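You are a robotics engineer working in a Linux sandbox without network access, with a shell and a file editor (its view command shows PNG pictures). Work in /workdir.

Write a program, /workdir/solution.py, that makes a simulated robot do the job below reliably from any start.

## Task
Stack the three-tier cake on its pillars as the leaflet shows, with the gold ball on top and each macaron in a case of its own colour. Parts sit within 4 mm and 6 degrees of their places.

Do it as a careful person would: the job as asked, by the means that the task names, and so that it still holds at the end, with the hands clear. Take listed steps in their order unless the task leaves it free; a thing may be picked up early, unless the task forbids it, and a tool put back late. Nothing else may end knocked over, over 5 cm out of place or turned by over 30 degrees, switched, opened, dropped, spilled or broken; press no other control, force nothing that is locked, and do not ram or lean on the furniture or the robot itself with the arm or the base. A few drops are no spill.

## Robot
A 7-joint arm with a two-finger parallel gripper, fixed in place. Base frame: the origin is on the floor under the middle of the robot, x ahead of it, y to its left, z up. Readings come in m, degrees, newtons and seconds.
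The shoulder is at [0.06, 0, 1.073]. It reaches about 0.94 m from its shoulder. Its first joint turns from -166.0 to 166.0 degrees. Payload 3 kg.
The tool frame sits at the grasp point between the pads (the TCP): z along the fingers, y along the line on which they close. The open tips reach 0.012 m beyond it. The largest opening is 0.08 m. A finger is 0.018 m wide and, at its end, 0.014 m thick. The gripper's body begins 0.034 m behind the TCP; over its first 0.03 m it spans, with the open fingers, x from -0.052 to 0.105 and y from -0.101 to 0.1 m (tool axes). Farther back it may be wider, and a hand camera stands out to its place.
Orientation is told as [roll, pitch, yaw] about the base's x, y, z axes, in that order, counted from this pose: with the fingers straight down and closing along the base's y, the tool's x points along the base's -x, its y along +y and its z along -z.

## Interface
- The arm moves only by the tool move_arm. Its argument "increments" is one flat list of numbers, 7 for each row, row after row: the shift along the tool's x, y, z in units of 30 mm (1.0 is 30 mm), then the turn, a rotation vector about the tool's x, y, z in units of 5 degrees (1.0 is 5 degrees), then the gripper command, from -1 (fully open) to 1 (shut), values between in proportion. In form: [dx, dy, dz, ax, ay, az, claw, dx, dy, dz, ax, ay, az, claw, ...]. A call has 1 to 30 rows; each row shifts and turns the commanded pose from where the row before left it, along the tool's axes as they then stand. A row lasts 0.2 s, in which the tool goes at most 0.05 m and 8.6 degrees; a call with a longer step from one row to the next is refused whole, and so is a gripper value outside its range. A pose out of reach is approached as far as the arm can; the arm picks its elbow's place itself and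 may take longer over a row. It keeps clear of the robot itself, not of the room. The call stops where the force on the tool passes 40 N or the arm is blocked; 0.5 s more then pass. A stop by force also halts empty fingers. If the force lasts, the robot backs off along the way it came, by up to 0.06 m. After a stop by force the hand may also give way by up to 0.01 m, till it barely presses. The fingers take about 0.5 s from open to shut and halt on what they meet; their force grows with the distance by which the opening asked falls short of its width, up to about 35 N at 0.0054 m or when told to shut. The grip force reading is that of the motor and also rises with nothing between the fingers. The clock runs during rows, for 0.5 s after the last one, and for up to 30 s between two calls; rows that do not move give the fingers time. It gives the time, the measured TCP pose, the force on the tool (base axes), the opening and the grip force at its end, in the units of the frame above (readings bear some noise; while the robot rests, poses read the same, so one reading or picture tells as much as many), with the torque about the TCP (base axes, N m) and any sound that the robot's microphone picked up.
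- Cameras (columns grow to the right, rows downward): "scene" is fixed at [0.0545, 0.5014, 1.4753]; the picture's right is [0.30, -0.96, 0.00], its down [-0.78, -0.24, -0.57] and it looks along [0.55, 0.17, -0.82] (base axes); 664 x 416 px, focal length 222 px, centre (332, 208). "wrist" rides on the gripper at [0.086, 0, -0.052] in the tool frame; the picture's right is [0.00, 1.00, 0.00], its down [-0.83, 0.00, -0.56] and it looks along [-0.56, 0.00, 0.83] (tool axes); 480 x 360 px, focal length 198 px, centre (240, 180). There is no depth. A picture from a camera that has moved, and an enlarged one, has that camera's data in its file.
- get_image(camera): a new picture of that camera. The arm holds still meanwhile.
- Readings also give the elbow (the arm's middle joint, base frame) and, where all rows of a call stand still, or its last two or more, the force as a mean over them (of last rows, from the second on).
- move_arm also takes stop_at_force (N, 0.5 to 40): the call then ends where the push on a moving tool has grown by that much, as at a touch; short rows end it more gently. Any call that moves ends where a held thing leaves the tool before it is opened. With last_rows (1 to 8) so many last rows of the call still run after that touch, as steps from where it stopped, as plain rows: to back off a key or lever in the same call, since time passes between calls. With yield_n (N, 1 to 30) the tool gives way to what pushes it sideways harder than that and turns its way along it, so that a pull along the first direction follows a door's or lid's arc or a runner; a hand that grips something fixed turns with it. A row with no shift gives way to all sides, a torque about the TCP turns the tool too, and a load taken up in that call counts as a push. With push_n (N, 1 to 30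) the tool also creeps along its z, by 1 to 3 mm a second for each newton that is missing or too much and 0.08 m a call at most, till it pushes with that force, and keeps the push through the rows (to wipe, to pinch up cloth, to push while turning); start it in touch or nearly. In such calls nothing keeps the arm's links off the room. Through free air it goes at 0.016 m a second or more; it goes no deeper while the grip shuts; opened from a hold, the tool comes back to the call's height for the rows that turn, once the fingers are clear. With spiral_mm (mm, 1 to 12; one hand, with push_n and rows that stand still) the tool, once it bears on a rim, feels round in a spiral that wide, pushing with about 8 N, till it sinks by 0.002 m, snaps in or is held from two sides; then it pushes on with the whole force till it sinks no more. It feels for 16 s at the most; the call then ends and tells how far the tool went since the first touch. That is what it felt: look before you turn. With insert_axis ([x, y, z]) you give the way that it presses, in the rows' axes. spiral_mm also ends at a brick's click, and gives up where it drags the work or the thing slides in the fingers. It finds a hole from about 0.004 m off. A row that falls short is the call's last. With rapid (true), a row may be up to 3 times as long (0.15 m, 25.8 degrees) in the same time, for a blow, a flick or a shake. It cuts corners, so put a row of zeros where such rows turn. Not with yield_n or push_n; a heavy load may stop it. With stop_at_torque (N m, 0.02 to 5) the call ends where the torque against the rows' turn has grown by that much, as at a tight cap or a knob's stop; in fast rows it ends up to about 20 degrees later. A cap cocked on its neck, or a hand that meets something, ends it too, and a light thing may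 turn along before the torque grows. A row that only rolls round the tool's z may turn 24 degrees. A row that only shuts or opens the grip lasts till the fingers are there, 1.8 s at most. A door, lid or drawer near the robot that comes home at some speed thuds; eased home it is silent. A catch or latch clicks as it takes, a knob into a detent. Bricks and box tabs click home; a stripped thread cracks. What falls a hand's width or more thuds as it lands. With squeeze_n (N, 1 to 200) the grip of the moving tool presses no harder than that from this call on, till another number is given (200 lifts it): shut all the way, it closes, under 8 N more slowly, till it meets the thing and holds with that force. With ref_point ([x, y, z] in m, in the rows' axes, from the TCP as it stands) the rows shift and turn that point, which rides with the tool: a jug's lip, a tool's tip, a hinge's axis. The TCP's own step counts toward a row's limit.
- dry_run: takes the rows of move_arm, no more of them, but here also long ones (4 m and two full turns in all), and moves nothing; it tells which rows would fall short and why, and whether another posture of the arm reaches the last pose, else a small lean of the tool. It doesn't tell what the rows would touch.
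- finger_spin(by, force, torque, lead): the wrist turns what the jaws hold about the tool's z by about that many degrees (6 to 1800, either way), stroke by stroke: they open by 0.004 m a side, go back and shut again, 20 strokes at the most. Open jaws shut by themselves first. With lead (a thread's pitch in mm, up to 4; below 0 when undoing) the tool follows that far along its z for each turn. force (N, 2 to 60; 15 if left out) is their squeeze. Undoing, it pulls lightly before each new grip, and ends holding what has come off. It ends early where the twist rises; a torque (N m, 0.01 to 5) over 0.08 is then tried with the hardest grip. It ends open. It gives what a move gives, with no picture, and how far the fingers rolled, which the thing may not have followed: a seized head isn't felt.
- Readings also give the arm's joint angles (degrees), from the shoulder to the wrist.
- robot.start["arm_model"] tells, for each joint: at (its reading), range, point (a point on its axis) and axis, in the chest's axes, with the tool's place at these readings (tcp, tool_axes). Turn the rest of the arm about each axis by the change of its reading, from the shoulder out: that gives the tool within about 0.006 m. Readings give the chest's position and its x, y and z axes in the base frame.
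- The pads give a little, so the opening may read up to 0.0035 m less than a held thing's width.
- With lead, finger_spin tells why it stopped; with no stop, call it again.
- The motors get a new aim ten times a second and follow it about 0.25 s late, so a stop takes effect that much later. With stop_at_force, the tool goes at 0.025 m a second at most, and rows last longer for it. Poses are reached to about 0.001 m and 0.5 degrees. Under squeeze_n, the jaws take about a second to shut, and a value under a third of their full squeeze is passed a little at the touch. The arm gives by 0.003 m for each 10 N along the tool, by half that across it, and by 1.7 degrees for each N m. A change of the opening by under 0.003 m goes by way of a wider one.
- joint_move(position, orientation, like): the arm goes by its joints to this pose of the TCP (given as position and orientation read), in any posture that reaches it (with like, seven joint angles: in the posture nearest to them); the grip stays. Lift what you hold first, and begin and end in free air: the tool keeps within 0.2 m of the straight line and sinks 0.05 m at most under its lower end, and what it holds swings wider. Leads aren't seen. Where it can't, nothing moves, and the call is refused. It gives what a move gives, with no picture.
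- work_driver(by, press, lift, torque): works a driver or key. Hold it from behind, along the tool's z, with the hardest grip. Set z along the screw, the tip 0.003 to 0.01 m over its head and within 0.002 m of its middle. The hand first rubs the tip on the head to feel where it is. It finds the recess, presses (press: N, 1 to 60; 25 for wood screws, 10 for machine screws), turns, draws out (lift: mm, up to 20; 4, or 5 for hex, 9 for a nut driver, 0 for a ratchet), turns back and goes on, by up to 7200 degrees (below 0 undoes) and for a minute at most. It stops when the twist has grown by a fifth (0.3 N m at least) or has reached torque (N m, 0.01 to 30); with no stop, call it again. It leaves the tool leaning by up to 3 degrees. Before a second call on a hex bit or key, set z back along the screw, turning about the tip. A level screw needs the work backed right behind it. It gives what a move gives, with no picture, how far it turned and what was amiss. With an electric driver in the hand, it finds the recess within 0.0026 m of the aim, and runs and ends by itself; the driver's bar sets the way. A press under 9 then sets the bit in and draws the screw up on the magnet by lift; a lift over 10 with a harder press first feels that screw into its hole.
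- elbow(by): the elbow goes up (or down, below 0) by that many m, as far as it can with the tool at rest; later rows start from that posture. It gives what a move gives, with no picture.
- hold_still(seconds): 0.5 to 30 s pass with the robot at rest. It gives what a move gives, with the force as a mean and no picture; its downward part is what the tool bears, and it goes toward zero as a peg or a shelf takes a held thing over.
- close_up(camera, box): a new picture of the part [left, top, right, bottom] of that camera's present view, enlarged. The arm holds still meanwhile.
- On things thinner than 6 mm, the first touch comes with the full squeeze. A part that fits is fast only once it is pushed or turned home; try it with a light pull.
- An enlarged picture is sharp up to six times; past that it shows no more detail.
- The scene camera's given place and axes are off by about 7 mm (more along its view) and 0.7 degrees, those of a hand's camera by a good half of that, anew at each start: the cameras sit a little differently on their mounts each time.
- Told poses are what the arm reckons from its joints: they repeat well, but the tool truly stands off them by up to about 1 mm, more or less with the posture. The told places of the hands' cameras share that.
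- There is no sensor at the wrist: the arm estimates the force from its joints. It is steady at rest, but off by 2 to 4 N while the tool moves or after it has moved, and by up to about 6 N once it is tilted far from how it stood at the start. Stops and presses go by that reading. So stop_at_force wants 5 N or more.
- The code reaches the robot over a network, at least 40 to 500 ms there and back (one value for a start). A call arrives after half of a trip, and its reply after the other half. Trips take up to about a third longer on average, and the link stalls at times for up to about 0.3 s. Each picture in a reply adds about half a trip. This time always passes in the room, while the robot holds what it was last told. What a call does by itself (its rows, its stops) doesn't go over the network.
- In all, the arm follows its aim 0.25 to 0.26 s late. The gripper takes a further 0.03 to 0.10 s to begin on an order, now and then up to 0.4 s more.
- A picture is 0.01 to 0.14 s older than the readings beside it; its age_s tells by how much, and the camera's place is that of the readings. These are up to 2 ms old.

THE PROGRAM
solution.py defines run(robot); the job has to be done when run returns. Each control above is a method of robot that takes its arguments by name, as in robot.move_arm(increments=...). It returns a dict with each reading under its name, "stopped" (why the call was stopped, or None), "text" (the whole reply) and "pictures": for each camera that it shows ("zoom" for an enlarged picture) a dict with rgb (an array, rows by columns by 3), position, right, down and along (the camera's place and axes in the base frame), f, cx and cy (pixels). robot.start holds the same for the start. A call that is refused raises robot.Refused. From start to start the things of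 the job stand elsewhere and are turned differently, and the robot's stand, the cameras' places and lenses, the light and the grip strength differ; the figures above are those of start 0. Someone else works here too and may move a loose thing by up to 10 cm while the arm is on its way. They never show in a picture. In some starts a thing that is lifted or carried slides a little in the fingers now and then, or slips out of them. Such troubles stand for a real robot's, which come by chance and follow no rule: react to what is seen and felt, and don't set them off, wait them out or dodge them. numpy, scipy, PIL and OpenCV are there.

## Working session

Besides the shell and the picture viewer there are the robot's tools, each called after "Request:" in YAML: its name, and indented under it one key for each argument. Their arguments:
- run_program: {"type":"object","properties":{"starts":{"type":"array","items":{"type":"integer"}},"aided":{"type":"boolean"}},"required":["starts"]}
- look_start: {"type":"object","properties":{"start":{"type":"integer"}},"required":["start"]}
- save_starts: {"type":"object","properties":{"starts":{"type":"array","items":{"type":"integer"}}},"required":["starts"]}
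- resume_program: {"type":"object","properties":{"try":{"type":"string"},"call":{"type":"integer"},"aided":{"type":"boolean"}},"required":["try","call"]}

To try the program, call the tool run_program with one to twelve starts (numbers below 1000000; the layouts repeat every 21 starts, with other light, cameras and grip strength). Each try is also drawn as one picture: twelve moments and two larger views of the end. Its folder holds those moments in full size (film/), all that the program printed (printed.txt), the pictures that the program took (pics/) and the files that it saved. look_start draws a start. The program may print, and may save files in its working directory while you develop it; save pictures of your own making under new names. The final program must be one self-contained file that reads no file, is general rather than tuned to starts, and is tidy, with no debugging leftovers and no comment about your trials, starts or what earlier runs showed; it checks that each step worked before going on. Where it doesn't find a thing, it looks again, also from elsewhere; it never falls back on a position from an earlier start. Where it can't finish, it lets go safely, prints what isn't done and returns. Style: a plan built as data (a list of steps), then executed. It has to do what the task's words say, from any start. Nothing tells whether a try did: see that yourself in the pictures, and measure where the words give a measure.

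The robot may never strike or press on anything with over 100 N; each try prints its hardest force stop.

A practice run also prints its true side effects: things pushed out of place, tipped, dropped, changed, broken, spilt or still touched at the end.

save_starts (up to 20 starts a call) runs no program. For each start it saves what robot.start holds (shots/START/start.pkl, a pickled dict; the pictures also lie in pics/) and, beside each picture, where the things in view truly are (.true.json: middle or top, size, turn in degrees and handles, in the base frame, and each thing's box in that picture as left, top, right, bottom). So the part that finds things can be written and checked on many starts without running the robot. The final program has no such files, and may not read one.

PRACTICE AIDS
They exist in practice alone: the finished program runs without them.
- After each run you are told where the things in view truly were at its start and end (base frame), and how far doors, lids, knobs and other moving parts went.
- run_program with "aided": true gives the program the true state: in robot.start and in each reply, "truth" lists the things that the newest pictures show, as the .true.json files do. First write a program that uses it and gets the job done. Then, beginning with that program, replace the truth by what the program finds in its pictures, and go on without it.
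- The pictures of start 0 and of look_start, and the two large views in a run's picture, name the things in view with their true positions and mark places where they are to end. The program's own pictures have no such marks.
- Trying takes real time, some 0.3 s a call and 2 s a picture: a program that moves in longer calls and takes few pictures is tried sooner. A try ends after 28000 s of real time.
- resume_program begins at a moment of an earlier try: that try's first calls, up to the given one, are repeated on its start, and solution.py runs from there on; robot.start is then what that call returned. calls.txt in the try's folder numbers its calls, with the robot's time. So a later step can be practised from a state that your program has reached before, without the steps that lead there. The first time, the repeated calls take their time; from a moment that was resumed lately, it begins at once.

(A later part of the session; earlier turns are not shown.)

View /tmp/m.png

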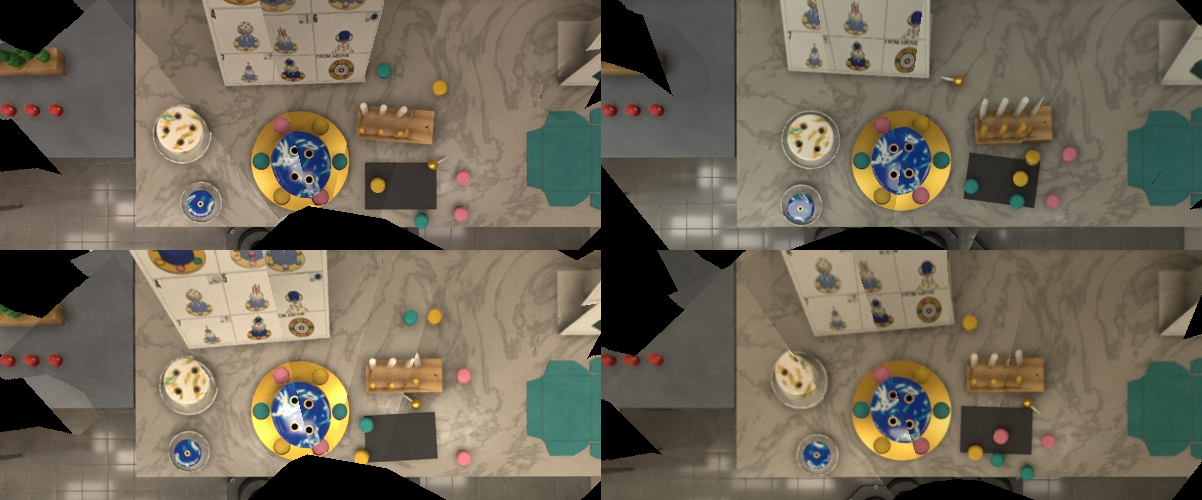

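Request:
run_program:
  starts: [0,1,3,4,7,9]
  aided: true

```text
start 0: the program ran to its end; ended at 1043 s after 747 calls; force stops 0; side effects: none; picture: runs/017_start0/film.png
truly, at the start (base frame, m): middle tier middle [0.128, 0.736, 0.774], turned -84.0 degrees; top tier middle [0.028, 0.561, 0.77], turned -46.0 degrees; long pillar middle [0.562, 0.398, 0.801], turned 130.0 degrees; long pillar middle [0.592, 0.363, 0.801], turned 130.0 degrees; long pillar middle [0.621, 0.327, 0.801], turned 130.0 degrees; long pillar middle [0.65, 0.292, 0.801], turned 130.0 degrees; short pillar middle [0.521, 0.363, 0.792], turned 130.0 degrees; short pillar middle [0.55, 0.328, 0.792], turned 130.0 degrees; short pillar middle [0.58, 0.293, 0.792], turned 130.0 degrees; short pillar middle [0.609, 0.257, 0.792], turned 130.0 degrees; chocolate ball middle [0.614, 0.144, 0.754], turned -108.0 degrees; teal macaron middle [0.689, 0.448, 0.752], turned 0.0 degrees; yellow macaron middle [0.441, 0.227, 0.757], turned -146.0 degrees; pink macaron middle [0.554, -0.008, 0.752], turned -42.0 degrees; teal macaron middle [0.458, 0.058, 0.752], turned -159.0 degrees; yellow macaron middle [0.77, 0.293, 0.752], turned -140.0 degrees
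truly, at the end (base frame, m): middle tier middle [0.326, 0.438, 0.88], turned -135.0 degrees; top tier middle [0.326, 0.438, 0.972], turned -45.0 degrees; short pillar middle [0.361, 0.438, 0.912], turned 146.0 degrees; short pillar middle [0.327, 0.404, 0.912], turned 34.0 degrees; chocolate ball middle [0.614, 0.144, 0.754], turned -108.0 degrees; teal macaron middle [0.409, 0.355, 0.764], turned 16.0 degrees; yellow macaron middle [0.439, 0.47, 0.764], turned -160.0 degrees; pink macaron middle [0.356, 0.552, 0.764], turned -11.0 degrees; teal macaron middle [0.243, 0.521, 0.764], turned -54.0 degrees; yellow macaron middle [0.212, 0.409, 0.764], turned -125.0 degrees; pink macaron middle [0.295, 0.326, 0.764], turned 22.0 degrees; macaron slate middle [0.484, 0.173, 0.742], turned -45.0 degrees; pillar block middle [0.6, 0.31, 0.755], turned -50.0 degrees; bottom tier middle [0.325, 0.438, 0.776], turned -45.0 degrees
top tier onto the short pillars: it slipped from the fingers
top tier onto the short pillars: no top tier is in sight
top tier onto the short pillars: no top tier is in sight

start 1: the program ran to its end; ended at 1493 s after 1092 calls; force stops 0; side effects: none; picture: runs/017_start1/film.png
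truly, at the start (base frame, m): middle tier middle [0.231, 0.713, 0.774], turned -134.0 degrees; top tier middle [0.031, 0.678, 0.77], turned 35.0 degrees; long pillar middle [0.689, 0.469, 0.801], turned 125.0 degrees; long pillar middle [0.716, 0.432, 0.801], turned 125.0 degrees; long pillar middle [0.743, 0.394, 0.801], turned 125.0 degrees; long pillar middle [0.769, 0.356, 0.801], turned 125.0 degrees; short pillar middle [0.645, 0.438, 0.792], turned 125.0 degrees; short pillar middle [0.672, 0.4, 0.792], turned 125.0 degrees; short pillar middle [0.698, 0.363, 0.792], turned 125.0 degrees; short pillar middle [0.725, 0.325, 0.792], turned 125.0 degrees; chocolate ball middle [0.632, 0.083, 0.751], turned -80.0 degrees; teal macaron middle [0.503, 0.309, 0.757], turned 110.0 degrees; yellow macaron middle [0.75, 0.177, 0.752], turned -171.0 degrees; pink macaron middle [0.477, 0.244, 0.757], turned -133.0 degrees; teal macaron middle [0.39, 0.222, 0.755], turned 160.0 degrees; yellow macaron middle [0.537, 0.057, 0.752], turned 105.0 degrees
truly, at the end (base frame, m): middle tier middle [0.361, 0.474, 0.88], turned -46.0 degrees; top tier middle [0.361, 0.474, 0.972], turned -45.0 degrees; chocolate ball middle [0.682, 0.043, 0.751], turned -6.0 degrees; teal macaron middle [0.444, 0.391, 0.764], turned -70.0 degrees; yellow macaron middle [0.248, 0.443, 0.764], turned -156.0 degrees; pink macaron middle [0.33, 0.361, 0.764], turned 3.0 degrees; teal macaron middle [0.279, 0.557, 0.764], turned -124.0 degrees; yellow macaron middle [0.475, 0.505, 0.764], turned 105.0 degrees; pink macaron middle [0.391, 0.588, 0.764], turned -114.0 degrees; teal pastry box lid flap middle [0.86, -0.019, 0.741], turned to 0.0 degrees (shut 90.0, open 0.0); macaron slate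 middle [0.52, 0.209, 0.742], turned -45.0 degrees; teal pastry box lid middle [0.928, -0.086, 0.741], turned to 0.0 degrees (shut 90.0, open 0.0); teal pastry box right lid wing middle [1.008, -0.001, 0.741], turned to 0.0 degrees (shut 90.0, open 0.0); pillar block middle [0.72, 0.378, 0.755], turned -55.0 degrees; teal pastry box right back ear middle [1.089, -0.067, 0.741], turned to 0.0 degrees (shut 90.0, open 0.0)
truly, parts that move: teal pastry box lid flap turns from 90 (shut) to 0 (open) degrees: 0 at the start, 0 to 0 on the way, 0 at the end; teal pastry box lid turns from 90 (shut) to 0 (open) degrees: 0 at the start, 0 to 0 on the way, 0 at the end; teal pastry box right lid wing turns from 90 (shut) to 0 (open) degrees: 0 at the start, 0 to 0 on the way, 0 at the end; teal pastry box right back ear turns from 90 (shut) to 0 (open) degrees: 0 at the start, 0 to 0 on the way, 0 at the end
long pillar 3 into the bottom tier: it doesn't sit right
middle tier onto the long pillars: it is no longer where it was
top tier onto the short pillars: it slipped from the fingers
gold ball into the top tier: it slipped from the fingers
gold ball into the top tier: there is no way to grip it
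gold ball into the top tier: there is no way to grip it

start 3: the program ran to its end; ended at 830 s after 518 calls; force stops 0; side effects: none; picture: runs/017_start3/film.png
truly, at the start (base frame, m): middle tier middle [0.351, 0.565, 0.774], turned -59.0 degrees; top tier middle [0.202, 0.453, 0.77], turned -130.0 degrees; long pillar middle [0.755, 0.245, 0.801], turned 137.0 degrees; long pillar middle [0.789, 0.214, 0.801], turned 137.0 degrees; long pillar middle [0.822, 0.183, 0.801], turned 137.0 degrees; long pillar middle [0.856, 0.152, 0.801], turned 137.0 degrees; short pillar middle [0.718, 0.206, 0.792], turned 137.0 degrees; short pillar middle [0.752, 0.175, 0.792], turned 137.0 degrees; short pillar middle [0.786, 0.143, 0.792], turned 137.0 degrees; short pillar middle [0.819, 0.112, 0.792], turned 137.0 degrees; chocolate ball middle [0.776, 0.393, 0.751], turned 27.0 degrees; teal macaron middle [0.595, 0.13, 0.757], turned -176.0 degrees; yellow macaron middle [0.782, 0.056, 0.756], turned 50.0 degrees; pink macaron middle [0.734, -0.074, 0.752], turned 120.0 degrees; teal macaron middle [0.659, -0.002, 0.757], turned -162.0 degrees; yellow macaron middle [0.713, 0.038, 0.757], turned 127.0 degrees
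truly, at the end (base frame, m): middle tier middle [0.351, 0.565, 0.774], turned -59.0 degrees; top tier middle [0.202, 0.453, 0.77], turned -130.0 degrees; long pillar middle [0.813, 0.321, 0.748], turned 171.0 degrees; long pillar middle [0.549, 0.332, 0.807], turned 152.0 degrees; long pillar middle [0.502, 0.38, 0.807], turned 163.0 degrees; long pillar middle [0.456, 0.332, 0.807], turned 119.0 degrees; short pillar middle [0.718, 0.206, 0.792], turned 137.0 degrees; short pillar middle [0.752, 0.175, 0.792], turned 137.0 degrees; short pillar middle [0.786, 0.143, 0.792], turned 137.0 degrees; short pillar middle [0.819, 0.112, 0.792], turned 137.0 degrees; chocolate ball middle [0.789, 0.462, 0.751], turned 73.0 degrees; teal macaron middle [0.42, 0.416, 0.764], turned -115.0 degrees; yellow macaron middle [0.389, 0.302, 0.764], turned 3.0 degrees; teal macaron middle [0.586, 0.249, 0.764], turned 18.0 degrees; yellow macaron middle [0.616, 0.363, 0.764], turned 112.0 degrees; pink macaron middle [0.472, 0.218, 0.764], turned -44.0 degrees
yellow macaron into case 4: it is no longer where it was
yellow macaron into case 4: there is no clear way to the next pose
yellow macaron into case 4: no yellow macaron is in sight
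long pillar 1 into the bottom tier: it slipped from the fingers
long pillar 4 into the bottom tier: no long pillar is in sight
long pillar 4 into the bottom tier: no long pillar is in sight
long pillar 4 into the bottom tier: no long pillar is in sight

start 4: the program ran to its end; ended at 1070 s after 739 calls; force stops 0; side effects: none; picture: runs/017_start4/film.png
truly, at the start (base frame, m): middle tier middle [0.25, 0.693, 0.774], turned -46.0 degrees; top tier middle [0.101, 0.586, 0.77], turned 83.0 degrees; long pillar middle [0.706, 0.395, 0.801], turned 160.0 degrees; long pillar middle [0.749, 0.38, 0.801], turned 160.0 degrees; long pillar middle [0.792, 0.364, 0.801], turned 160.0 degrees; long pillar middle [0.835, 0.348, 0.801], turned 160.0 degrees; short pillar middle [0.687, 0.345, 0.792], turned 160.0 degrees; short pillar middle [0.73, 0.329, 0.792], turned 160.0 degrees; short pillar middle [0.773, 0.313, 0.792], turned 160.0 degrees; short pillar middle [0.816, 0.297, 0.792], turned 160.0 degrees; chocolate ball middle [0.601, 0.148, 0.756], turned 93.0 degrees; teal macaron middle [0.707, 0.008, 0.752], turned 79.0 degrees; yellow macaron middle [0.464, 0.172, 0.756], turned 55.0 degrees; pink macaron middle [0.662, 0.188, 0.754], turned 63.0 degrees; teal macaron middle [0.58, 0.206, 0.757], turned -34.0 degrees; yellow macaron middle [0.597, 0.017, 0.755], turned -140.0 degrees
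truly, at the end (base frame, m): middle tier middle [0.432, 0.403, 0.88], turned 45.0 degrees; top tier middle [0.431, 0.404, 0.972], turned 45.0 degrees; long pillar middle [0.431, 0.356, 0.807], turned -104.0 degrees; short pillar middle [0.432, 0.369, 0.912], turned 124.0 degrees; chocolate ball middle [0.446, 0.389, 1.01], turned -72.0 degrees; teal macaron middle [0.514, 0.321, 0.764], turned 94.0 degrees; yellow macaron middle [0.546, 0.433, 0.764], turned 59.0 degrees; pink macaron middle [0.461, 0.516, 0.764], turned -27.0 degrees; teal macaron middle [0.349, 0.486, 0.764], turned 31.0 degrees; yellow macaron middle [0.317, 0.372, 0.764], turned -18.0 degrees; pink macaron middle [0.401, 0.291, 0.764], turned 41.0 degrees; bottom tier middle [0.431, 0.403, 0.776], turned -45.0 degrees; macaron slate middle [0.59, 0.138, 0.742], turned -45.0 degrees
gold ball into the top tier: it doesn't sit right

start 7: the program ran to its end; ended at 1052 s after 687 calls; force stops 0; side effects: none; picture: runs/017_start7/film.png
truly, at the start (base frame, m): middle tier middle [0.273, 0.677, 0.774], turned 49.0 degrees; top tier middle [0.159, 0.53, 0.77], turned -18.0 degrees; long pillar middle [0.661, 0.36, 0.801], turned 138.0 degrees; long pillar middle [0.695, 0.329, 0.801], turned 138.0 degrees; long pillar middle [0.729, 0.298, 0.801], turned 138.0 degrees; long pillar middle [0.763, 0.268, 0.801], turned 138.0 degrees; short pillar middle [0.625, 0.321, 0.792], turned 138.0 degrees; short pillar middle [0.659, 0.29, 0.792], turned 138.0 degrees; short pillar middle [0.693, 0.259, 0.792], turned 138.0 degrees; short pillar middle [0.727, 0.228, 0.792], turned 138.0 degrees; chocolate ball middle [0.807, 0.439, 0.751], turned 26.0 degrees; teal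 macaron middle [0.549, 0.107, 0.757], turned 160.0 degrees; yellow macaron middle [0.562, 0.231, 0.757], turned 63.0 degrees; pink macaron middle [0.891, 0.217, 0.752], turned -168.0 degrees; teal macaron middle [0.622, 0.158, 0.757], turned -32.0 degrees; yellow macaron middle [0.76, 0.058, 0.752], turned -143.0 degrees
truly, at the end (base frame, m): middle tier middle [0.431, 0.403, 0.88], turned 135.0 degrees; top tier middle [0.43, 0.401, 0.972], turned -45.0 degrees; long pillar middle [0.478, 0.403, 0.807], turned 147.0 degrees; long pillar middle [0.431, 0.356, 0.807], turned 57.0 degrees; short pillar middle [0.397, 0.402, 0.912], turned 101.0 degrees; short pillar middle [0.431, 0.368, 0.912], turned 124.0 degrees; chocolate ball middle [0.807, 0.439, 0.751], turned 26.0 degrees; yellow macaron middle [0.545, 0.433, 0.764], turned 33.0 degrees; pink macaron middle [0.401, 0.291, 0.764], turned -94.0 degrees; teal macaron middle [0.516, 0.32, 0.764], turned 118.0 degrees; yellow macaron middle [0.318, 0.373, 0.764], turned -99.0 degrees; pink macaron middle [0.462, 0.517, 0.764], turned 179.0 degrees; pillar block middle [0.711, 0.279, 0.755], turned -42.0 degrees; macaron slate middle [0.593, 0.146, 0.742], turned -34.0 degrees; bottom tier middle [0.431, 0.403, 0.776], turned -45.0 degrees; cake leaflet middle [0.582, 0.674, 0.873], turned -40.0 degrees
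gold ball into the top tier: the arm was stopped: stopped in row 14: the arm was blocked (forearm on something outside); the commanded pose is now the measured one
gold ball into the top tier: the arm was stopped: stopped in row 14: the arm was blocked (forearm on something outside); the commanded pose is now the measured one
gold ball into the top tier: the arm was stopped: stopped in row 13: the arm was blocked (forearm on something outside); the commanded pose is now the measured one

start 9: the program ran to its end; ended at 803 s after 474 calls; force stops 0; side effects: tc middle is still touched; picture: runs/017_start9/film.png
truly, at the start (base frame, m): middle tier middle [0.173, 0.776, 0.774], turned -176.0 degrees; top tier middle [0.054, 0.591, 0.77], turned 45.0 degrees; long pillar middle [0.569, 0.445, 0.801], turned 135.0 degrees; long pillar middle [0.602, 0.412, 0.801], turned 135.0 degrees; long pillar middle [0.634, 0.38, 0.801], turned 135.0 degrees; long pillar middle [0.667, 0.347, 0.801], turned 135.0 degrees; short pillar middle [0.531, 0.407, 0.792], turned 135.0 degrees; short pillar middle [0.564, 0.374, 0.792], turned 135.0 degrees; short pillar middle [0.596, 0.342, 0.792], turned 135.0 degrees; short pillar middle [0.629, 0.309, 0.792], turned 135.0 degrees; chocolate ball middle [0.61, 0.239, 0.751], turned -168.0 degrees; teal macaron middle [0.462, 0.114, 0.752], turned -37.0 degrees; yellow macaron middle [0.396, 0.267, 0.757], turned 166.0 degrees; pink macaron middle [0.573, 0.136, 0.752], turned 96.0 degrees; teal macaron middle [0.429, 0.203, 0.754], turned -128.0 degrees; yellow macaron middle [0.652, 0.544, 0.752], turned -54.0 degrees
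truly, at the end (base frame, m): middle tier middle [0.016, 0.6, 0.818], turned -177.0 degrees; top tier middle [0.635, 0.07, 0.77], turned -44.0 degrees; long pillar middle [0.372, 0.51, 0.807], turned 150.0 degrees; long pillar middle [0.325, 0.556, 0.807], turned 164.0 degrees; long pillar middle [0.278, 0.509, 0.807], turned 165.0 degrees; long pillar middle [0.325, 0.462, 0.807], turned -76.0 degrees; short pillar middle [0.531, 0.407, 0.792], turned 135.0 degrees; short pillar middle [0.564, 0.374, 0.792], turned 135.0 degrees; short pillar middle [0.596, 0.342, 0.792], turned 135.0 degrees; short pillar middle [0.629, 0.309, 0.792], turned 135.0 degrees; chocolate ball middle [0.61, 0.239, 0.751], turned -168.0 degrees; teal macaron middle [0.242, 0.591, 0.764], turned 98.0 degrees; yellow macaron middle [0.44, 0.54, 0.764], turned 122.0 degrees; pink macaron middle [0.294, 0.395, 0.764], turned -144.0 degrees; teal macaron middle [0.408, 0.427, 0.764], turned 113.0 degrees; yellow macaron middle [0.211, 0.478, 0.764], turned -99.0 degrees
middle tier onto the long pillars: there is no clear way to the next pose
middle tier onto the long pillars: there is no clear way to the next pose
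middle tier onto the long pillars: there is no clear way to the next pose
```

```bash
cd /workdir && sed -n '/== middle/,/== short pillar 1/p' runs/017_start0/log.txt | cut -c1-210; sed -n '/== top tier/,$p' runs/017_start0/log.txt | cut -c1-210; echo; sed -n '/== middle/,$p' runs/017_start9/log.txt | cut -c1-210 | tail -14
```

```text
[362 p94] == middle tier onto the long pillars
[366 p96] remeasure middle tier True [0.86, 0.86] err [-0.3  0.2 -0.2] tilt 0.0/0 dyaw -0.1 (0.3)
[366 p96] choose_grips 0  (0.0)
[366 p96] plan_slide from [-346.1  270.    -0.5] yaw 51 to None (0.0)
[366 p96] plan_slide from [-346.1  270.    -0.5] yaw 51 to [-286.1   45.     0. ] yaw 43 grip -95 (1.6)
[370 p98] remeasure top tier True [0.96, 0.96] err [ 0.2  0.8 -0.6] tilt 0.3/0 dyaw 1.0 (0.2)
[376 p100] find_feet [0.94, 0.9] err [ 0.2  0.8 -0.6] tilt 0.3/0 dyaw 0.4 (1.7)
[376 p100] choose_grips 6 [-31.  550.7 767.7] r 0.56 q [ 103.  -43.   35. -140.] lean 23 (0.0)
[380 p101] remeasure top tier True [0.92, 0.89] err [ 0.3  0.9 -0.5] tilt 0.1/0 dyaw 0.4 (0.3)
[385 p102] reach_for 0.75 F [2.3 0.1 3.9] (0.4)
[389 p102] grasp [-30.3 550.5 769.7] r 0.56 q [ 103.  -42.   35. -141.] lean 23 real q [45.0, 64.8, 64.7, 115.7, -90.1, 76.1, -123.8] open 5.9 (0.4)
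[392 p103] measure_held [0.75, 0.77] open 5.9 g13.5 in hand [-0.2 55.8 17.6] axis [-1.9 13.9] err [ 1.2  0.3 -2.1] tilt 9.4/9 dyaw 1.7 (1.3)
[396 p104] measure_held [0.77, 0.72] open 5.9 g13.1 in hand [-1.7 55.4 16.6] axis [-0.8 13.7] err [-0.7 -0.5 -0.8] tilt 0.8/2 dyaw 1.2 (0.9)
[399 p104] lower True off [ 0.3  0.3 -1. ] F [-1.1  1.7 -0.6] hand [767.3 166.1 772.2] r 0.73 q [  16.  -17.   51. -163.] lean 14 (0.0)
[407 p104] let_go [0.776, 0.109, 0.77] t0 (0.0)
[407 p104] put_down top tier [555.4 284.2  29. ] (1.3)
[411 p106] remeasure middle tier True [0.91, 0.91] err [-0.2  0.2  0.1] tilt 0.1/0 dyaw -0.0 (0.3)
[411 p106] choose_grips 0  (0.0)
[411 p106] plan_slide from [-346.1  270.    -0.2] yaw 51 to [-286.1   45.     0. ] yaw 43 grip -95 (1.5)
[415 p107] remeasure middle tier True [0.87, 0.87] err [-0.2  0.5  0.1] tilt 0.3/0 dyaw -0.2 (0.5)
[420 p108]    stopped: stopped in row 11: the force on the tool changed by as much as was asked; the commanded pose now lies on the r [1.6, 1.5, 3.5]
[420 p108] reach_for 0.81 F [1.6 1.5 3.5] (0.6)
[424 p108] grasp [ 62.4 682.3 774. ] r 0.68 q [  90.  -36.   26. -187.] lean 19 real q [78.3, 46.4, 13.5, 99.4, -50.7, 31.5, -179.5] open 5.5 (0.7)
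[426 p109] measure_held [0.81, 0.9] open 5.5 g13.5 in hand [ 0.3 77.2 28.3] axis [-0.3 20. ] err [ 0.1  1.  -0.5] tilt 0.4/0 dyaw 0.6 (1.4)
[428 p110] measure_held [0.9, 0.9] open 5.1 g13.1 in hand [ 0.7 76.9 28.2] axis [-0.3 19.9] err [ 0.1  0.8 -0.4] tilt 0.4/0 dyaw 0.5 (1.0)
[437 p110] let_go [0.011, 0.533, 0.774] t0 (0.0)
[437 p110] slide off [-0.2 -0.2 -0.7] -0.2 (3.1)
[441 p112] remeasure middle tier True [0.91, 0.91] err [ 0.   0.5 -0. ] tilt 0.1/0 dyaw -0.1 (0.3)
[441 p112] choose_grips 4 [-55.7 498.1 762. ] r 0.51 q [ 127.  -81.   92. -104.] lean 90 (0.0)
[442 p112]    dry: would fall short: row 14 (row 14: the arm would meet the robot's body; short by 0.014 m and 9.0 degrees; another posture of the arm reaches the last pose)
[443 p112]    dry: would fall short: row 14 (row 14: the arm would meet the robot's body; short by 0.014 m and 10.0 degrees; another posture of the arm reaches the last pose)
[447 p113] remeasure middle tier True [0.88, 0.84] err [0.  0.5 0.1] tilt 0.2/0 dyaw -0.0 (0.3)
[452 p114] reach_for 0.56 F [1.8 0.6 1.3] (0.6)
[454 p114] grasp [-56.  497.9 763. ] r 0.51 q [ 127.  -81.   92. -105.] lean 90 real q [117.9, 53.1, 9.3, 112.6, -86.3, 98.3, -104.2] open 13.7 (0.6)
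[457 p115] measure_held [0.56, 0.83] open 13.7 g35.0 in hand [-0.6 11.5 77.1] axis [ 0.3 89.7] err [1.1 0.5 0.7] tilt 0.6/0 dyaw 0.0 (1.5)
[460 p116] measure_held [0.83, 0.79] open 13.7 g35.3 in hand [-0.7 10.2 76.4] axis [-0.6 88.7] err [-0.1 -0.5 -0.8] tilt 1.6/0 dyaw 0.2 (1.2)
[461 p117] track 0.68 moved [ 0.4 -0.4 -0.3] -0.2 (0.2)
[464 p117]    stopped: stopped in row 13: the force on the tool changed by as much as was asked; the commanded pose now lies on the r [2.1, 1.6, -1.7]
[464 p117] lower True off [0.5 0.  0.1] F [ 2.1  1.6 -1.7] hand [252.8 457.9 868.5] r 0.50 q [  92.  -75.   97. -112.] lean 91 (0.0)
[469 p117] let_go [0.326, 0.439, 0.88] t0 (0.0)
[473 p119] check 0.81 off seat [ 0.9  0.6 -0.3] err [-0.1  0.1 -0.1] tilt 0.3/0 dyaw 0.5 (0.6)
[473 p119] == short pillar 1 into the middle tier
[623 p157] == top tier onto the short pillars
[627 p159] remeasure top tier True [0.97, 0.97] err [-0.7 -0.2 -0.3] tilt 0.4/0 dyaw -0.0 (0.2)
[633 p161] find_feet [0.97, 0.99] err [-0.7 -0.2 -0.3] tilt 0.4/0 dyaw 0.3 (1.4)
[633 p161] choose_grips 6 [787.4  49.7 768.7] r 0.73 q [ -1.  26.  58. -28.] lean 23 (0.0)
[637 p162] remeasure top tier True [0.93, 0.89] err [-0.8 -0.2 -0.5] tilt 0.2/0 dyaw 0.3 (0.3)
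[642 p163] reach_for 0.77 F [0.5 1.9 3.5] (0.4)
[646 p163] grasp [787.4  50.  769.8] r 0.73 q [ -1.  26.  58. -28.] lean 23 real q [16.9, 63.5, -27.0, 69.0, 52.1, 66.3, -37.4] open 5.9 (0.5)
[649 p164] measure_held [0.77, 0.76] open 5.9 g13.1 in hand [ 0.4 56.3 16.8] axis [-1.6 14. ] err [ 0.   0.9 -1.1] tilt 8.9/9 dyaw 0.7 (1.6)
[653 p165] measure_held [0.76, 0.66] open 5.9 g13.7 in hand [-1.  57.9 13.5] axis [ 2. 10.] err [-1.9  0.2  2.6] tilt 5.2/1 dyaw 2.0 (0.9)
[654 p166] track 0.83 moved [ 0.  -0.6 -0.3] -0.2 (0.1)
[657 p166]    stopped: stopped in row 5: the force on the tool changed by as much as was asked; the commanded pose now lies on the ro [-0.5, 1.0, 0.7]
[657 p166] lower False off [-0.1  0.7 20. ] F [-0.5  1.   0.7] hand [384.6 448.5 994.6] r 0.55 q [ 52.   6.  64. -50.] lean 10 (0.0)
[659 p167] measure_held [0.83, 0.68] open 5.9 g13.0 in hand [-1.1 58.  13.9] axis [ 1.4 10.5] err [-2.3  0.3  1.2] tilt 1.4/5 dyaw 2.3 (1.1)
[660 p168] track 0.87 moved [-0.2 -0.8 -0.3] -0.3 (0.2)
[663 p168]    stopped: stopped in row 13: the force on the tool changed by as much as was asked; the commanded pose now lies on the r [-1.1, 1.1, 2.0]
[663 p168] lower True off [-0.9  0.3  4. ] F [-1.1  1.1  2. ] hand [383.8 447.9 978.2] r 0.55 q [ 52.   7.  62. -51.] lean 11 (0.0)
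[666 p168]    stopped: stopped in row 8: the held thing left the tool; the commanded pose is now the measured one [-0.6, 2.9, -2.7]
[666 p168] let_go TROUBLE Slipped it slipped from the fingers
[666 p168] TROUBLE Slipped it slipped from the fingers
[669 p168] == top tier onto the short pillars
[705 p180] locate TROUBLE Trouble no top tier is in sight
[705 p180] TROUBLE Trouble no top tier is in sight
[708 p180] == top tier onto the short pillars
[744 p192] locate TROUBLE Trouble no top tier is in sight
[744 p192] TROUBLE Trouble no top tier is in sight
[747 p192] end real 1473 cpu 135

[467 p115]    dry: would fall short: row 7, 8, 9, 10 (row 7: the arm would meet the robot's body; short by 0.007 m and 0.0 degrees; another posture of the arm reaches the last pose)
[468 p115]    dry: would fall short: row 7, 8, 9, 10 (row 7: the arm would meet the robot's body; short by 0.008 m and 0.0 degrees; another posture of the arm reaches the last pose)
[468 p115] travel TROUBLE NoWay there is no clear way to the next pose
[468 p115] TROUBLE NoWay there is no clear way to the next pose
[468 p115] == middle tier onto the long pillars
[469 p115]    dry: would fall short: row 7, 8, 9, 10 (row 7: the arm would meet the robot's body; short by 0.007 m and 0.0 degrees; another posture of the arm reaches the last pose)
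[470 p115]    dry: would fall short: row 7, 8, 9, 10 (row 7: the arm would meet the robot's body; short by 0.008 m and 0.0 degrees; another posture of the arm reaches the last pose)
[471 p115]    dry: would fall short: row 7, 8, 9, 10 (row 7: the arm would meet the robot's body; short by 0.009 m and 0.0 degrees; another posture of the arm reaches the last pose)
[472 p115]    dry: would fall short: row 7, 8, 9 (row 7: the arm would meet the robot's body; short by 0.019 m and 0.0 degrees; another posture of the arm reaches the last pose)
[473 p115]    dry: would fall short: row 7, 8, 9, 10 (row 7: the arm would meet the robot's body; short by 0.007 m and 0.0 degrees; another posture of the arm reaches the last pose)
[474 p115]    dry: would fall short: row 7, 8, 9, 10 (row 7: the arm would meet the robot's body; short by 0.008 m and 0.0 degrees; another posture of the arm reaches the last pose)
[474 p115] travel TROUBLE NoWay there is no clear way to the next pose
[474 p115] TROUBLE NoWay there is no clear way to the next pose
[474 p115] end real 977 cpu 79
```

```bash
cd /workdir && sed -n '/== top tier/,$p' runs/017_start1/log.txt | cut -c1-200; echo; sed -n '/== gold/,$p' runs/017_start4/log.txt | cut -c1-200 | head -30
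```

```text
[723 p186] == top tier onto the short pillars
[727 p188] remeasure top tier True [0.98, 0.98] err [-0.6  1.2 -0.4] tilt 0.3/0 dyaw 10.0 (0.2)
[733 p190] find_feet [1.0, 0.97] err [-0.6  1.2 -0.4] tilt 0.3/0 dyaw -0.4 (1.4)
[733 p190] choose_grips 6 [-78.9 704.4 768.5] r 0.72 q [ 106.  -26.   58. -149.] lean 23 (0.0)
[737 p191] remeasure top tier True [0.96, 0.93] err [-0.8  1.1 -0.1] tilt 0.2/0 dyaw -0.4 (0.3)
[742 p192] reach_for 0.79 F [ 0.2 -1.4  4. ] (0.5)
[746 p192] grasp [-79.  704.5 770.6] r 0.72 q [ 106.  -26.   57. -149.] lean 22 real q [76.4, 69.6, 46.9, 71.0, -70.0, 75.4, -135.1] open 5.8 (0.5)
[749 p193] measure_held [0.79, 0.59] open 5.8 g12.1 in hand [-2.1 57.8 18.4] axis [-0.8 13.1] err [ 3.7 -0.5 -1.8] tilt 9.9/9 dyaw 1.4 (1.6)
[751 p193]    stopped: stopped in row 9: the held thing left the tool; the commanded pose is now the measured one [-0.6, -0.5, -1.3]
[751 p193] travel TROUBLE Slipped it slipped from the fingers
[751 p193] TROUBLE Slipped it slipped from the fingers
[754 p193] == top tier onto the short pillars
[761 p196] remeasure top tier True [0.97, 0.97] err [-1.   0.8 -0.3] tilt 0.2/0 dyaw 5.0 (0.2)
[767 p198] find_feet [0.95, 0.96] err [-1.   0.8 -0.3] tilt 0.2/0 dyaw 0.2 (1.5)
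[767 p198] choose_grips 6 [-62.8 654.  768.2] r 0.67 q [ 105.  -32.   48. -148.] lean 23 (0.0)
[771 p199] remeasure top tier True [0.95, 0.9] err [-1.   0.6  0. ] tilt 0.1/0 dyaw 0.2 (0.3)
[776 p200] reach_for 0.79 F [-0.3 -1.3  3.7] (0.5)
[780 p200] grasp [-63.1 653.8 770.3] r 0.67 q [ 105.  -31.   48. -148.] lean 23 real q [64.3, 66.7, 54.9, 89.3, -79.4, 75.0, -131.3] open 4.3 (0.5)
[783 p201] measure_held [0.79, 0.61] open 4.3 g13.8 in hand [-1.7 57.3 18.7] axis [-1.6 11.6] err [ 3.2 -0.3 -1.6] tilt 11.5/10 dyaw 0.7 (1.6)
[787 p202] measure_held [0.61, 0.6] open 4.3 g13.9 in hand [-2.9 56.5 18.2] axis [-0.9 11.8] err [-1.1 -1.5 -2.8] tilt 0.9/2 dyaw 1.0 (1.3)
[788 p203] track 0.82 moved [ 0.1 -0.1 -0.1] 0.4 (0.2)
[791 p203] lower True off [ 0.6  0.2 -2. ] F [-0.8 -1.7 -1.2] hand [353.8 532.9 976.8] r 0.61 q [  63.   -7.   67. -124.] lean 12 (0.0)
[799 p203] let_go [0.361, 0.474, 0.972] t0 (0.0)
[803 p205] check 0.93 off seat [ 1.1  0.1 -0.5] err [-0.7  1.1 -0.1] tilt 0.1/0 dyaw 0.7 (0.5)
[803 p205] == gold ball into the top tier
[807 p207] remeasure gold ball True [0.99, 0.99] err [-1.3  0.9 -2.1] tilt 80.4/76 (0.1)
[807 p207] choose_grips 0  (0.1)
[807 p207] choose_grips 6 [611.   79.9 757.2] r 0.56 q [   8.   -5.   16. -159.] lean 5 (1.6)
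[811 p208] remeasure gold ball True [0.99, 0.97] err [-0.3  0.4  1.1] tilt 78.8/76 (0.2)
[815 p208] grasp [612.6  78.9 761.2] r 0.56 q [   8.    3.   19. -166.] lean 3 real q [-51.7, 59.5, 57.5, 118.7, -74.3, 46.8, -119.1] open 28.7 (0.2)
[818 p209] measure_held [0.67, 0.74] open 28.7 g20.6 in hand [-1.8 -0.9  6.2] axis [-70.6  18.7] err [-1.2  0.4  3.4] tilt 87.5/76 (0.2)
[820 p209]    stopped: stopped in row 7: the held thing left the tool; the commanded pose is now the measured one [0.6, -1.0, -0.1]
[820 p209] travel TROUBLE Slipped it slipped from the fingers
[820 p209] put_down TROUBLE Slipped it slipped from the fingers
[820 p209] TROUBLE Slipped it slipped from the fingers
[823 p209] == gold ball into the top tier
[830 p212] remeasure gold ball True [1.0, 1.0] err [ 0.7  1.7 -2.6] tilt 77.6/76 (0.1)
[830 p212] choose_grips 0  (0.1)
[830 p212] choose_grips 6 [663.7  90.7 757.7] r 0.61 q [ 9. -4. 26. 36.] lean 2 (1.5)
[834 p213] remeasure gold ball True [1.0, 1.0] err [-0.6  1.4  0.4] tilt 76.3/76 (0.2)
[838 p213] grasp [663.1  90.4 760.8] r 0.61 q [ 8.  6. 29. 28.] lean 3 real q [-131.6, -51.4, 138.4, 107.8, 55.0, 43.4, -1.1] open 30.2 (0.2)
[841 p214] measure_held [1.0, 0.92] open 30.2 g21.0 in hand [-1.4  0.6  4.9] axis [ 48.1 -38.8] err [0.2 1.2 0.5] tilt 76.9/76 (0.1)
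[844 p215] measure_held [1.0, 0.98] open 30.2 g21.0 in hand [-2.5  0.9  4.8] axis [ 48.1 -38.9] err [-0.3  2.2  0.9] tilt 76.4/75 (0.1)
[847 p215] lower True off [-0.  -0.8 -1.2] F [-0.7 -0.3  1.6] hand [679.4  21.7 760.3] r 0.62 q [  2.  -1.  30. -47.] lean 1 (0.0)
[852 p215] let_go [0.68, 0.042, 0.751] t76 (0.0)
[852 p215] put_down gold ball [552.8 107.4  14.7] (0.3)
[856 p217] remeasure gold ball True [0.98, 0.98] err [ 0.2  1.7 -2.7] tilt 77.7/76 (0.1)
[856 p217] choose_grips 0  (0.1)
[856 p217] choose_grips 6 [679.8  24.  757.5] r 0.62 q [   2.    3.   36. -128.] lean 4 (1.3)
[860 p218] remeasure gold ball True [1.0, 1.0] err [-0.2  0.8  0.1] tilt 76.1/76 (0.2)
[864 p218] grasp [678.4  22.9 760.9] r 0.62 q [   2.    1.   31. -126.] lean 1 real q [-137.6, -52.9, 137.8, 105.5, 51.6, 43.9, -156.2] open 30.2 (0.2)
[867 p219] measure_held [0.98, 0.98] open 30.2 g21.2 in hand [-1.1 -0.2  5.2] axis [48.  38.3] err [-1.1  1.4 -0.4] tilt 75.7/76 (0.1)
[870 p220] measure_held [0.95, 0.98] open 30.2 g21.2 in hand [-0.8  0.   5. ] axis [47.9 38.2] err [-0.6  1.8  0.2] tilt 75.6/76 (0.1)
[873 p220] lower True off [-0.1  1.  -1.4] F [-1.5 -1.3  1.5] hand [680.6  25.3 760.4] r 0.62 q [   2.    2.   29. -130.] lean 1 (0.0)
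[878 p220] let_go [0.681, 0.044, 0.751] t76 (0.0)
[878 p220] put_down gold ball [551.4 108.6  14.6] (0.2)
[882 p222] remeasure gold ball True [0.99, 1.0] err [-0.7  1.2 -2.3] tilt 78.0/76 (0.1)
[882 p222] choose_grips 0  (0.1)
[882 p222] choose_grips 6 [680.   25.4 757.9] r 0.62 q [  2.   4.  29. -71.] lean 2 (1.3)
[886 p223] remeasure gold ball True [1.0, 1.0] err [-0.1  0.8 -0. ] tilt 76.2/76 (0.1)
[890 p223] grasp [681.   24.9 760.6] r 0.62 q [  2.   1.  33. -68.] lean 2 real q [-130.1, -61.0, 127.5, 103.1, 62.5, 52.5, -102.7] open 28.7 (0.2)
[893 p224] measure_held [0.86, 1.0] open 28.7 g21.2 in hand [-1.5  0.7  5. ] axis [ 58.6 -19.3] err [-0.5  1.4 -3.1] tilt 66.6/76 (0.1)
[896 p225] measure_held [1.0, 1.0] open 28.7 g21.2 in hand [-2.   0.3  5.4] axis [ 58.7 -19. ] err [ 0.5  1.4 -3.9] tilt 76.0/85 (0.1)
[899 p225] lower True off [ 0.1  0.2 -1.4] F [-0.7 -0.5  2. ] hand [679.6  22.3 760.4] r 0.62 q [  2.  22.  27. -89.] lean 10 (0.0)
[904 p225] let_go [0.681, 0.047, 0.751] t76 (0.0)
[904 p225] put_down gold ball [552.1 108.2  14.6] (0.2)
[908 p227] remeasure gold ball True [1.0, 1.0] err [-0.4  2.1 -2.6] tilt 77.5/76 (0.1)
[908 p227] choose_grips 0  (0.0)
[908 p227] choose_grips 6 [680.8  29.4 757.7] r 0.62 q [  3.   4.  22. -54.] lean 5 (1.2)
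[912 p228] remeasure gold ball True [1.0, 1.0] err [-0.3  0.7  0.5] tilt 76.1/76 (0.1)
[916 p228] grasp [680.5  28.4 761.5] r 0.62 q [  3.   1.  15. -53.] lean 10 real q [-126.9, -58.8, 129.3, 109.7, 75.0, 39.4, -97.1] open 30.4 (0.2)
[919 p229] measure_held [1.0, 0.96] open 30.4 g20.4 in hand [-1.   0.8  5.7] axis [ 48.2 -38.7] err [ 0.3  1.6 -0.6] tilt 76.7/77 (0.1)
[922 p230] measure_held [1.0, 0.94] open 30.4 g21.0 in hand [-0.8  1.   5.5] axis [ 48.1 -38.8] err [ 0.5  1.6 -0.1] tilt 75.8/76 (0.1)
[925 p230] lower True off [ 0.3  0.5 -1.5] F [-2.  -0.3  0.8] hand [680.9  24.4 761. ] r 0.62 q [  2.  -2.  30. -46.] lean 1 (0.0)
[930 p230] let_go [0.682, 0.043, 0.751] t76 (0.0)
[930 p230] put_down gold ball [552.1 108.6  14.7] (0.2)
[934 p232] remeasure gold ball True [0.99, 0.99] err [-0.5  2.5 -2.8] tilt 77.8/76 (0.1)
[934 p232] choose_grips 0  (0.1)
[934 p232] choose_grips 6 [681.6  25.8 757.5] r 0.62 q [  2.   4.  30. -81.] lean 2 (1.2)
[938 p233] remeasure gold ball True [0.99, 0.99] err [-0.8  1.6 -0.2] tilt 76.4/76 (0.2)
[942 p233] grasp [680.6  24.7 761. ] r 0.62 q [  2.   1.  28. -79.] lean 2 real q [-130.8, -58.2, 130.2, 105.7, 63.2, 46.6, -115.3] open 29.9 (0.2)
[945 p234] measure_held [1.0, 1.0] open 29.9 g20.8 in hand [-1.3  0.5  5.2] axis [ 72.7 -10. ] err [ 0.2  2.4 -0.1] tilt 76.7/76 (0.1)
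[948 p235] measure_held [1.0, 1.0] open 29.9 g21.2 in hand [-1.1  0.9  5.1] axis [ 72.6 -10.2] err [-0.   2.1 -0.3] tilt 75.8/75 (0.1)
[951 p235] lower True off [ 0.2  0.  -1.4] F [-1.  -0.2  1.2] hand [681.1  23.8 760.7] r 0.62 q [  2.  -1.  29. -77.] lean 1 (0.0)
[956 p235] let_go [0.68, 0.042, 0.751] t76 (0.0)
[956 p235] put_down gold ball [552.3 108.2  14.8] (0.1)
[956 p235] TROUBLE Trouble there is no way to grip it
[959 p235] == gold ball into the top tier
[963 p237] remeasure gold ball True [0.99, 0.99] err [-0.3  2.9 -2.9] tilt 77.7/76 (0.1)
[963 p237] choose_grips 0  (0.1)
[963 p237] choose_grips 6 [679.5  25.3 757.3] r 0.62 q [  2.   3.  29. -71.] lean 2 (1.6)
[967 p238] remeasure gold ball True [1.0, 1.0] err [-0.2  1.8 -0.1] tilt 76.5/76 (0.2)
[971 p238] grasp [679.3  23.8 760.9] r 0.62 q [  2.   1.  27. -69.] lean 2 real q [-129.9, -58.9, 129.2, 106.1, 64.6, 47.1, -105.6] open 28.7 (0.2)
[974 p239] measure_held [0.88, 0.97] open 28.7 g21.6 in hand [-1.4  0.5  4.9] axis [ 58.8 -19.6] err [ 0.4  1.2 -2.8] tilt 67.2/76 (0.1)
[977 p240] measure_held [0.97, 0.81] open 28.7 g21.4 in hand [-1.7  0.9  5.5] axis [ 58.7 -19.8] err [ 0.3  1.6 -3.1] tilt 76.1/85 (0.2)
[980 p240] lower True off [-0.1  0.1 -1.2] F [-0.6 -0.5  2.1] hand [680.2  22.2 760.6] r 0.62 q [  2.  21.  26. -87.] lean 10 (0.0)
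[985 p240] let_go [0.68, 0.046, 0.751] t76 (0.0)
[985 p240] put_down gold ball [552.2 108.   14.7] (0.2)
[989 p242] remeasure gold ball True [1.0, 1.0] err [-0.3  2.6 -2.7] tilt 77.5/76 (0.1)
[989 p242] choose_grips 0  (0.1)
[989 p242] choose_grips 6 [679.6  28.9 757.6] r 0.62 q [  3.   3.  24. -52.] lean 4 (1.0)
[993 p243] remeasure gold ball True [1.0, 1.0] err [-0.2  1.4  0. ] tilt 76.1/76 (0.2)
[997 p243] grasp [680.   27.7 761.1] r 0.62 q [  3.  -0.  22. -49.] lean 6 real q [-127.7, -59.4, 128.5, 107.8, 69.3, 43.8, -90.2] open 30.4 (0.2)
[1000 p244] measure_held [1.0, 0.98] open 30.4 g20.9 in hand [-0.9  0.7  5.7] axis [ 48.  -38.7] err [-0.1  2.3 -0.1] tilt 76.2/76 (0.1)
[1003 p245] measure_held [1.0, 1.0] open 30.4 g20.5 in hand [-0.8  0.5  5.7] axis [ 48.1 -38.6] err [0.2 2.  0.3] tilt 75.8/76 (0.1)
[1006 p245] lower True off [ 0.6  0.3 -1.1] F [-1.3  0.4  1.8] hand [680.6  24.3 761.3] r 0.62 q [  2.  -0.  31. -48.] lean 0 (0.0)
[1011 p245] let_go [0.679, 0.043, 0.751] t76 (0.0)
[1011 p245] put_down gold ball [552.4 108.5  14.8] (0.1)
[1015 p247] remeasure gold ball True [1.0, 1.0] err [ 0.3  2.5 -2.7] tilt 77.7/76 (0.1)
[1015 p247] choose_grips 0  (0.1)
[1015 p247] choose_grips 6 [678.9  25.8 757.5] r 0.62 q [   2.    3.   36. -128.] lean 4 (1.5)
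[1019 p248] remeasure gold ball True [1.0, 1.0] err [-0.1  1.3 -0. ] tilt 76.1/76 (0.2)
[1023 p248] grasp [678.2  25.3 760.2] r 0.62 q [   2.    0.   30. -126.] lean 0 real q [-136.9, -53.1, 137.5, 106.0, 52.7, 43.0, -157.3] open 30.2 (0.2)
[1026 p249] measure_held [0.98, 0.96] open 30.2 g21.1 in hand [-1.   0.   4.6] axis [47.6 38.9] err [-0.6  1.4 -0.7] tilt 76.0/76 (0.1)
[1029 p250] measure_held [1.0, 0.98] open 30.2 g20.4 in hand [-0.9  0.1  4.5] axis [47.5 38.9] err [-0.8  2.3 -0.7] tilt 76.0/76 (0.1)
[1032 p250] lower True off [ 0.4  0.1 -1.6] F [-1.8 -1.3  1.4] hand [680.9  24.4 759.9] r 0.62 q [   2.    1.   29. -129.] lean 1 (0.0)
[1037 p250] let_go [0.681, 0.043, 0.751] t76 (0.0)
[1037 p250] put_down gold ball [552.2 108.1  14.5] (0.1)
[1041 p252] remeasure gold ball True [1.0, 1.0] err [-0.8  1.9 -2.3] tilt 77.9/76 (0.1)
[1041 p252] choose_grips 0  (0.1)
[1041 p252] choose_grips 6 [680.1  25.2 757.9] r 0.62 q [  2.   4.  28. -62.] lean 2 (1.5)
[1045 p253] remeasure gold ball True [1.0, 1.0] err [-0.1  1.4  0.2] tilt 76.1/76 (0.2)
[1049 p253] grasp [680.8  24.5 761.4] r 0.62 q [  2.  -1.  22. -59.] lean 5 real q [-129.3, -58.2, 130.0, 107.6, 66.9, 42.9, -99.3] open 29.3 (0.2)
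[1052 p254] measure_held [0.93, 0.86] open 29.3 g21.2 in hand [-1.   0.7  6.2] axis [ 57.5 -29. ] err [-0.1  2.2  0.4] tilt 76.4/76 (0.1)
[1055 p255] measure_held [0.98, 0.98] open 29.3 g21.3 in hand [-1.   0.7  6.1] axis [ 57.5 -29. ] err [0.4 2.  0.1] tilt 75.9/76 (0.1)
[1058 p255] lower True off [ 0.  -0.1 -1.3] F [-1.2 -1.9  0.3] hand [680.3  23.7 761.6] r 0.62 q [  2.  -1.  31. -57.] lean 1 (0.0)
[1063 p255] let_go [0.679, 0.042, 0.751] t76 (0.0)
[1063 p255] put_down gold ball [552.2 107.8  14.6] (0.2)
[1067 p257] remeasure gold ball True [0.98, 0.98] err [ 0.2  2.5 -2.7] tilt 77.8/76 (0.1)
[1067 p257] choose_grips 0  (0.1)
[1067 p257] choose_grips 6 [679.1  24.8 757.5] r 0.62 q [   2.    3.   35. -129.] lean 4 (1.6)
[1071 p258] remeasure gold ball True [1.0, 1.0] err [-0.1  1.4 -0. ] tilt 76.0/76 (0.1)
[1075 p258] grasp [678.2  23.8 760.4] r 0.62 q [   2.    0.   31. -126.] lean 0 real q [-137.1, -53.2, 137.5, 105.7, 52.2, 43.4, -157.6] open 30.2 (0.2)
[1078 p259] measure_held [0.98, 0.98] open 30.2 g21.6 in hand [-1.3  0.3  5.1] axis [47.7 38.6] err [-1.7  1.8 -0.1] tilt 75.5/76 (0.1)
[1081 p260] measure_held [0.95, 0.96] open 30.2 g20.4 in hand [-1.2  0.1  5.1] axis [47.5 38.8] err [-0.9  1.  -0. ] tilt 76.2/77 (0.1)
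[1084 p260]    stopped: stopped in row 8: the force on the tool changed by as much as was asked; the commanded pose now lies on the ro [-1.6, -1.3, 1.7]
[1084 p260] lower True off [ 0.5 -0.  -1.2] F [-1.6 -1.3  1.7] hand [681.7  24.  760.6] r 0.62 q [   2.    2.   29. -130.] lean 1 (0.0)
[1089 p260] let_go [0.682, 0.043, 0.751] t76 (0.0)
[1089 p260] put_down gold ball [552.7 108.4  14.6] (0.2)
[1089 p260] TROUBLE Trouble there is no way to grip it
[1092 p260] end real 1988 cpu 159

[666 p166] == gold ball into the top tier
[670 p168] remeasure gold ball True [1.0, 1.0] err [ 0.1  0.3 -2. ] tilt 77.5/76 (0.1)
[670 p168] choose_grips 3 [623.9 150.4 762.1] r 0.58 q [13.  5. 92.  5.] lean 42 (0.1)
[674 p169] remeasure gold ball True [1.0, 1.0] err [0.8 0.1 0.1] tilt 76.8/76 (0.2)
[678 p169] grasp [624.  150.3 764.2] r 0.58 q [13.  7. 90.  3.] lean 42 real q [26.7, 60.4, -20.3, 73.0, 22.1, 92.5, -5.6] open 30.7 (0.2)
[681 p170] measure_held [1.0, 1.0] open 30.7 g17.6 in hand [-1.1  0.4  5.1] axis [-36.8  -0.3] err [ 1.6  1.  -0.6] tilt 78.6/76 (0.2)
[685 p171] measure_held [0.87, 0.77] open 30.3 g17.4 in hand [-0.6 -0.3  6.5] axis [-38.1  -2.9] err [-0.2  0.5 -0.5] tilt 3.0/4 (0.2)
[686 p172] track 0.93 moved [0.4 0.1 0.1] 0.4 (0.1)
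[691 p172] lower True off [-0.2 -0.2  0.1] F [ 1.8 -1.  -0.5] hand [ 438.   405.  1022.7] r 0.55 q [  43.   10.  104. -169.] lean 38 (0.0)
[696 p172] let_go [0.432, 0.402, 0.998] t0 (0.0)
[703 p175] check TROUBLE Trouble it doesn't sit right
[703 p175] TROUBLE Trouble it doesn't sit right
[706 p175] == gold ball into the top tier
[710 p177] remeasure gold ball True [1.0, 1.0] err [ 0.3  2.3 -0.9] tilt 4.1/0 (0.1)
[710 p177] choose_grips 6 [ 433.   402.7 1022.1] r 0.55 q [ 46.   5.  53. -89.] lean 4 (0.1)
[714 p178] remeasure gold ball True [0.91, 0.82] err [0.3 5.3 0.9] tilt 11.6/0 (0.1)
[718 p178] grasp [ 434.6  402.7 1023.3] r 0.55 q [  45.   14.   49. -105.] lean 12 real q [54.7, 1.1, -10.1, 126.2, 14.0, 48.4, -105.6] open 30.0 (0.2)
[721 p179] measure_held [0.68, 0.66] open 30.0 g19.5 in hand [-1.8 -1.4  5.6] axis [ 0.1 -0.3] err [-0.3  5.9  0.5] tilt 11.5/2 (0.2)
[724 p180] measure_held [0.63, 0.71] open 30.0 g19.6 in hand [-1.1 -1.2  5.5] axis [15.3  1.2] err [-5.2  8.2 -0.3] tilt 15.4/12 (0.1)
[725 p181] track 0.94 moved [-0.1 -0.   0.1] -0.0 (0.2)
[730 p181] lower True off [ 0.2 -0.  -1.4] F [-0.4 -0.2  1.8] hand [ 432.5  402.7 1022.1] r 0.55 q [ 51. -19.  55. -88.] lean 16 (0.0)
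[735 p181] let_go [0.446, 0.389, 1.01] t69 (0.0)
[739 p183] check 0.81 off seat [ 1.2 -0.9 -1.8] err [-12.6  15.  -14. ] tilt 3.6/69 (0.3)
[739 p183] end real 1469 cpu 113
```

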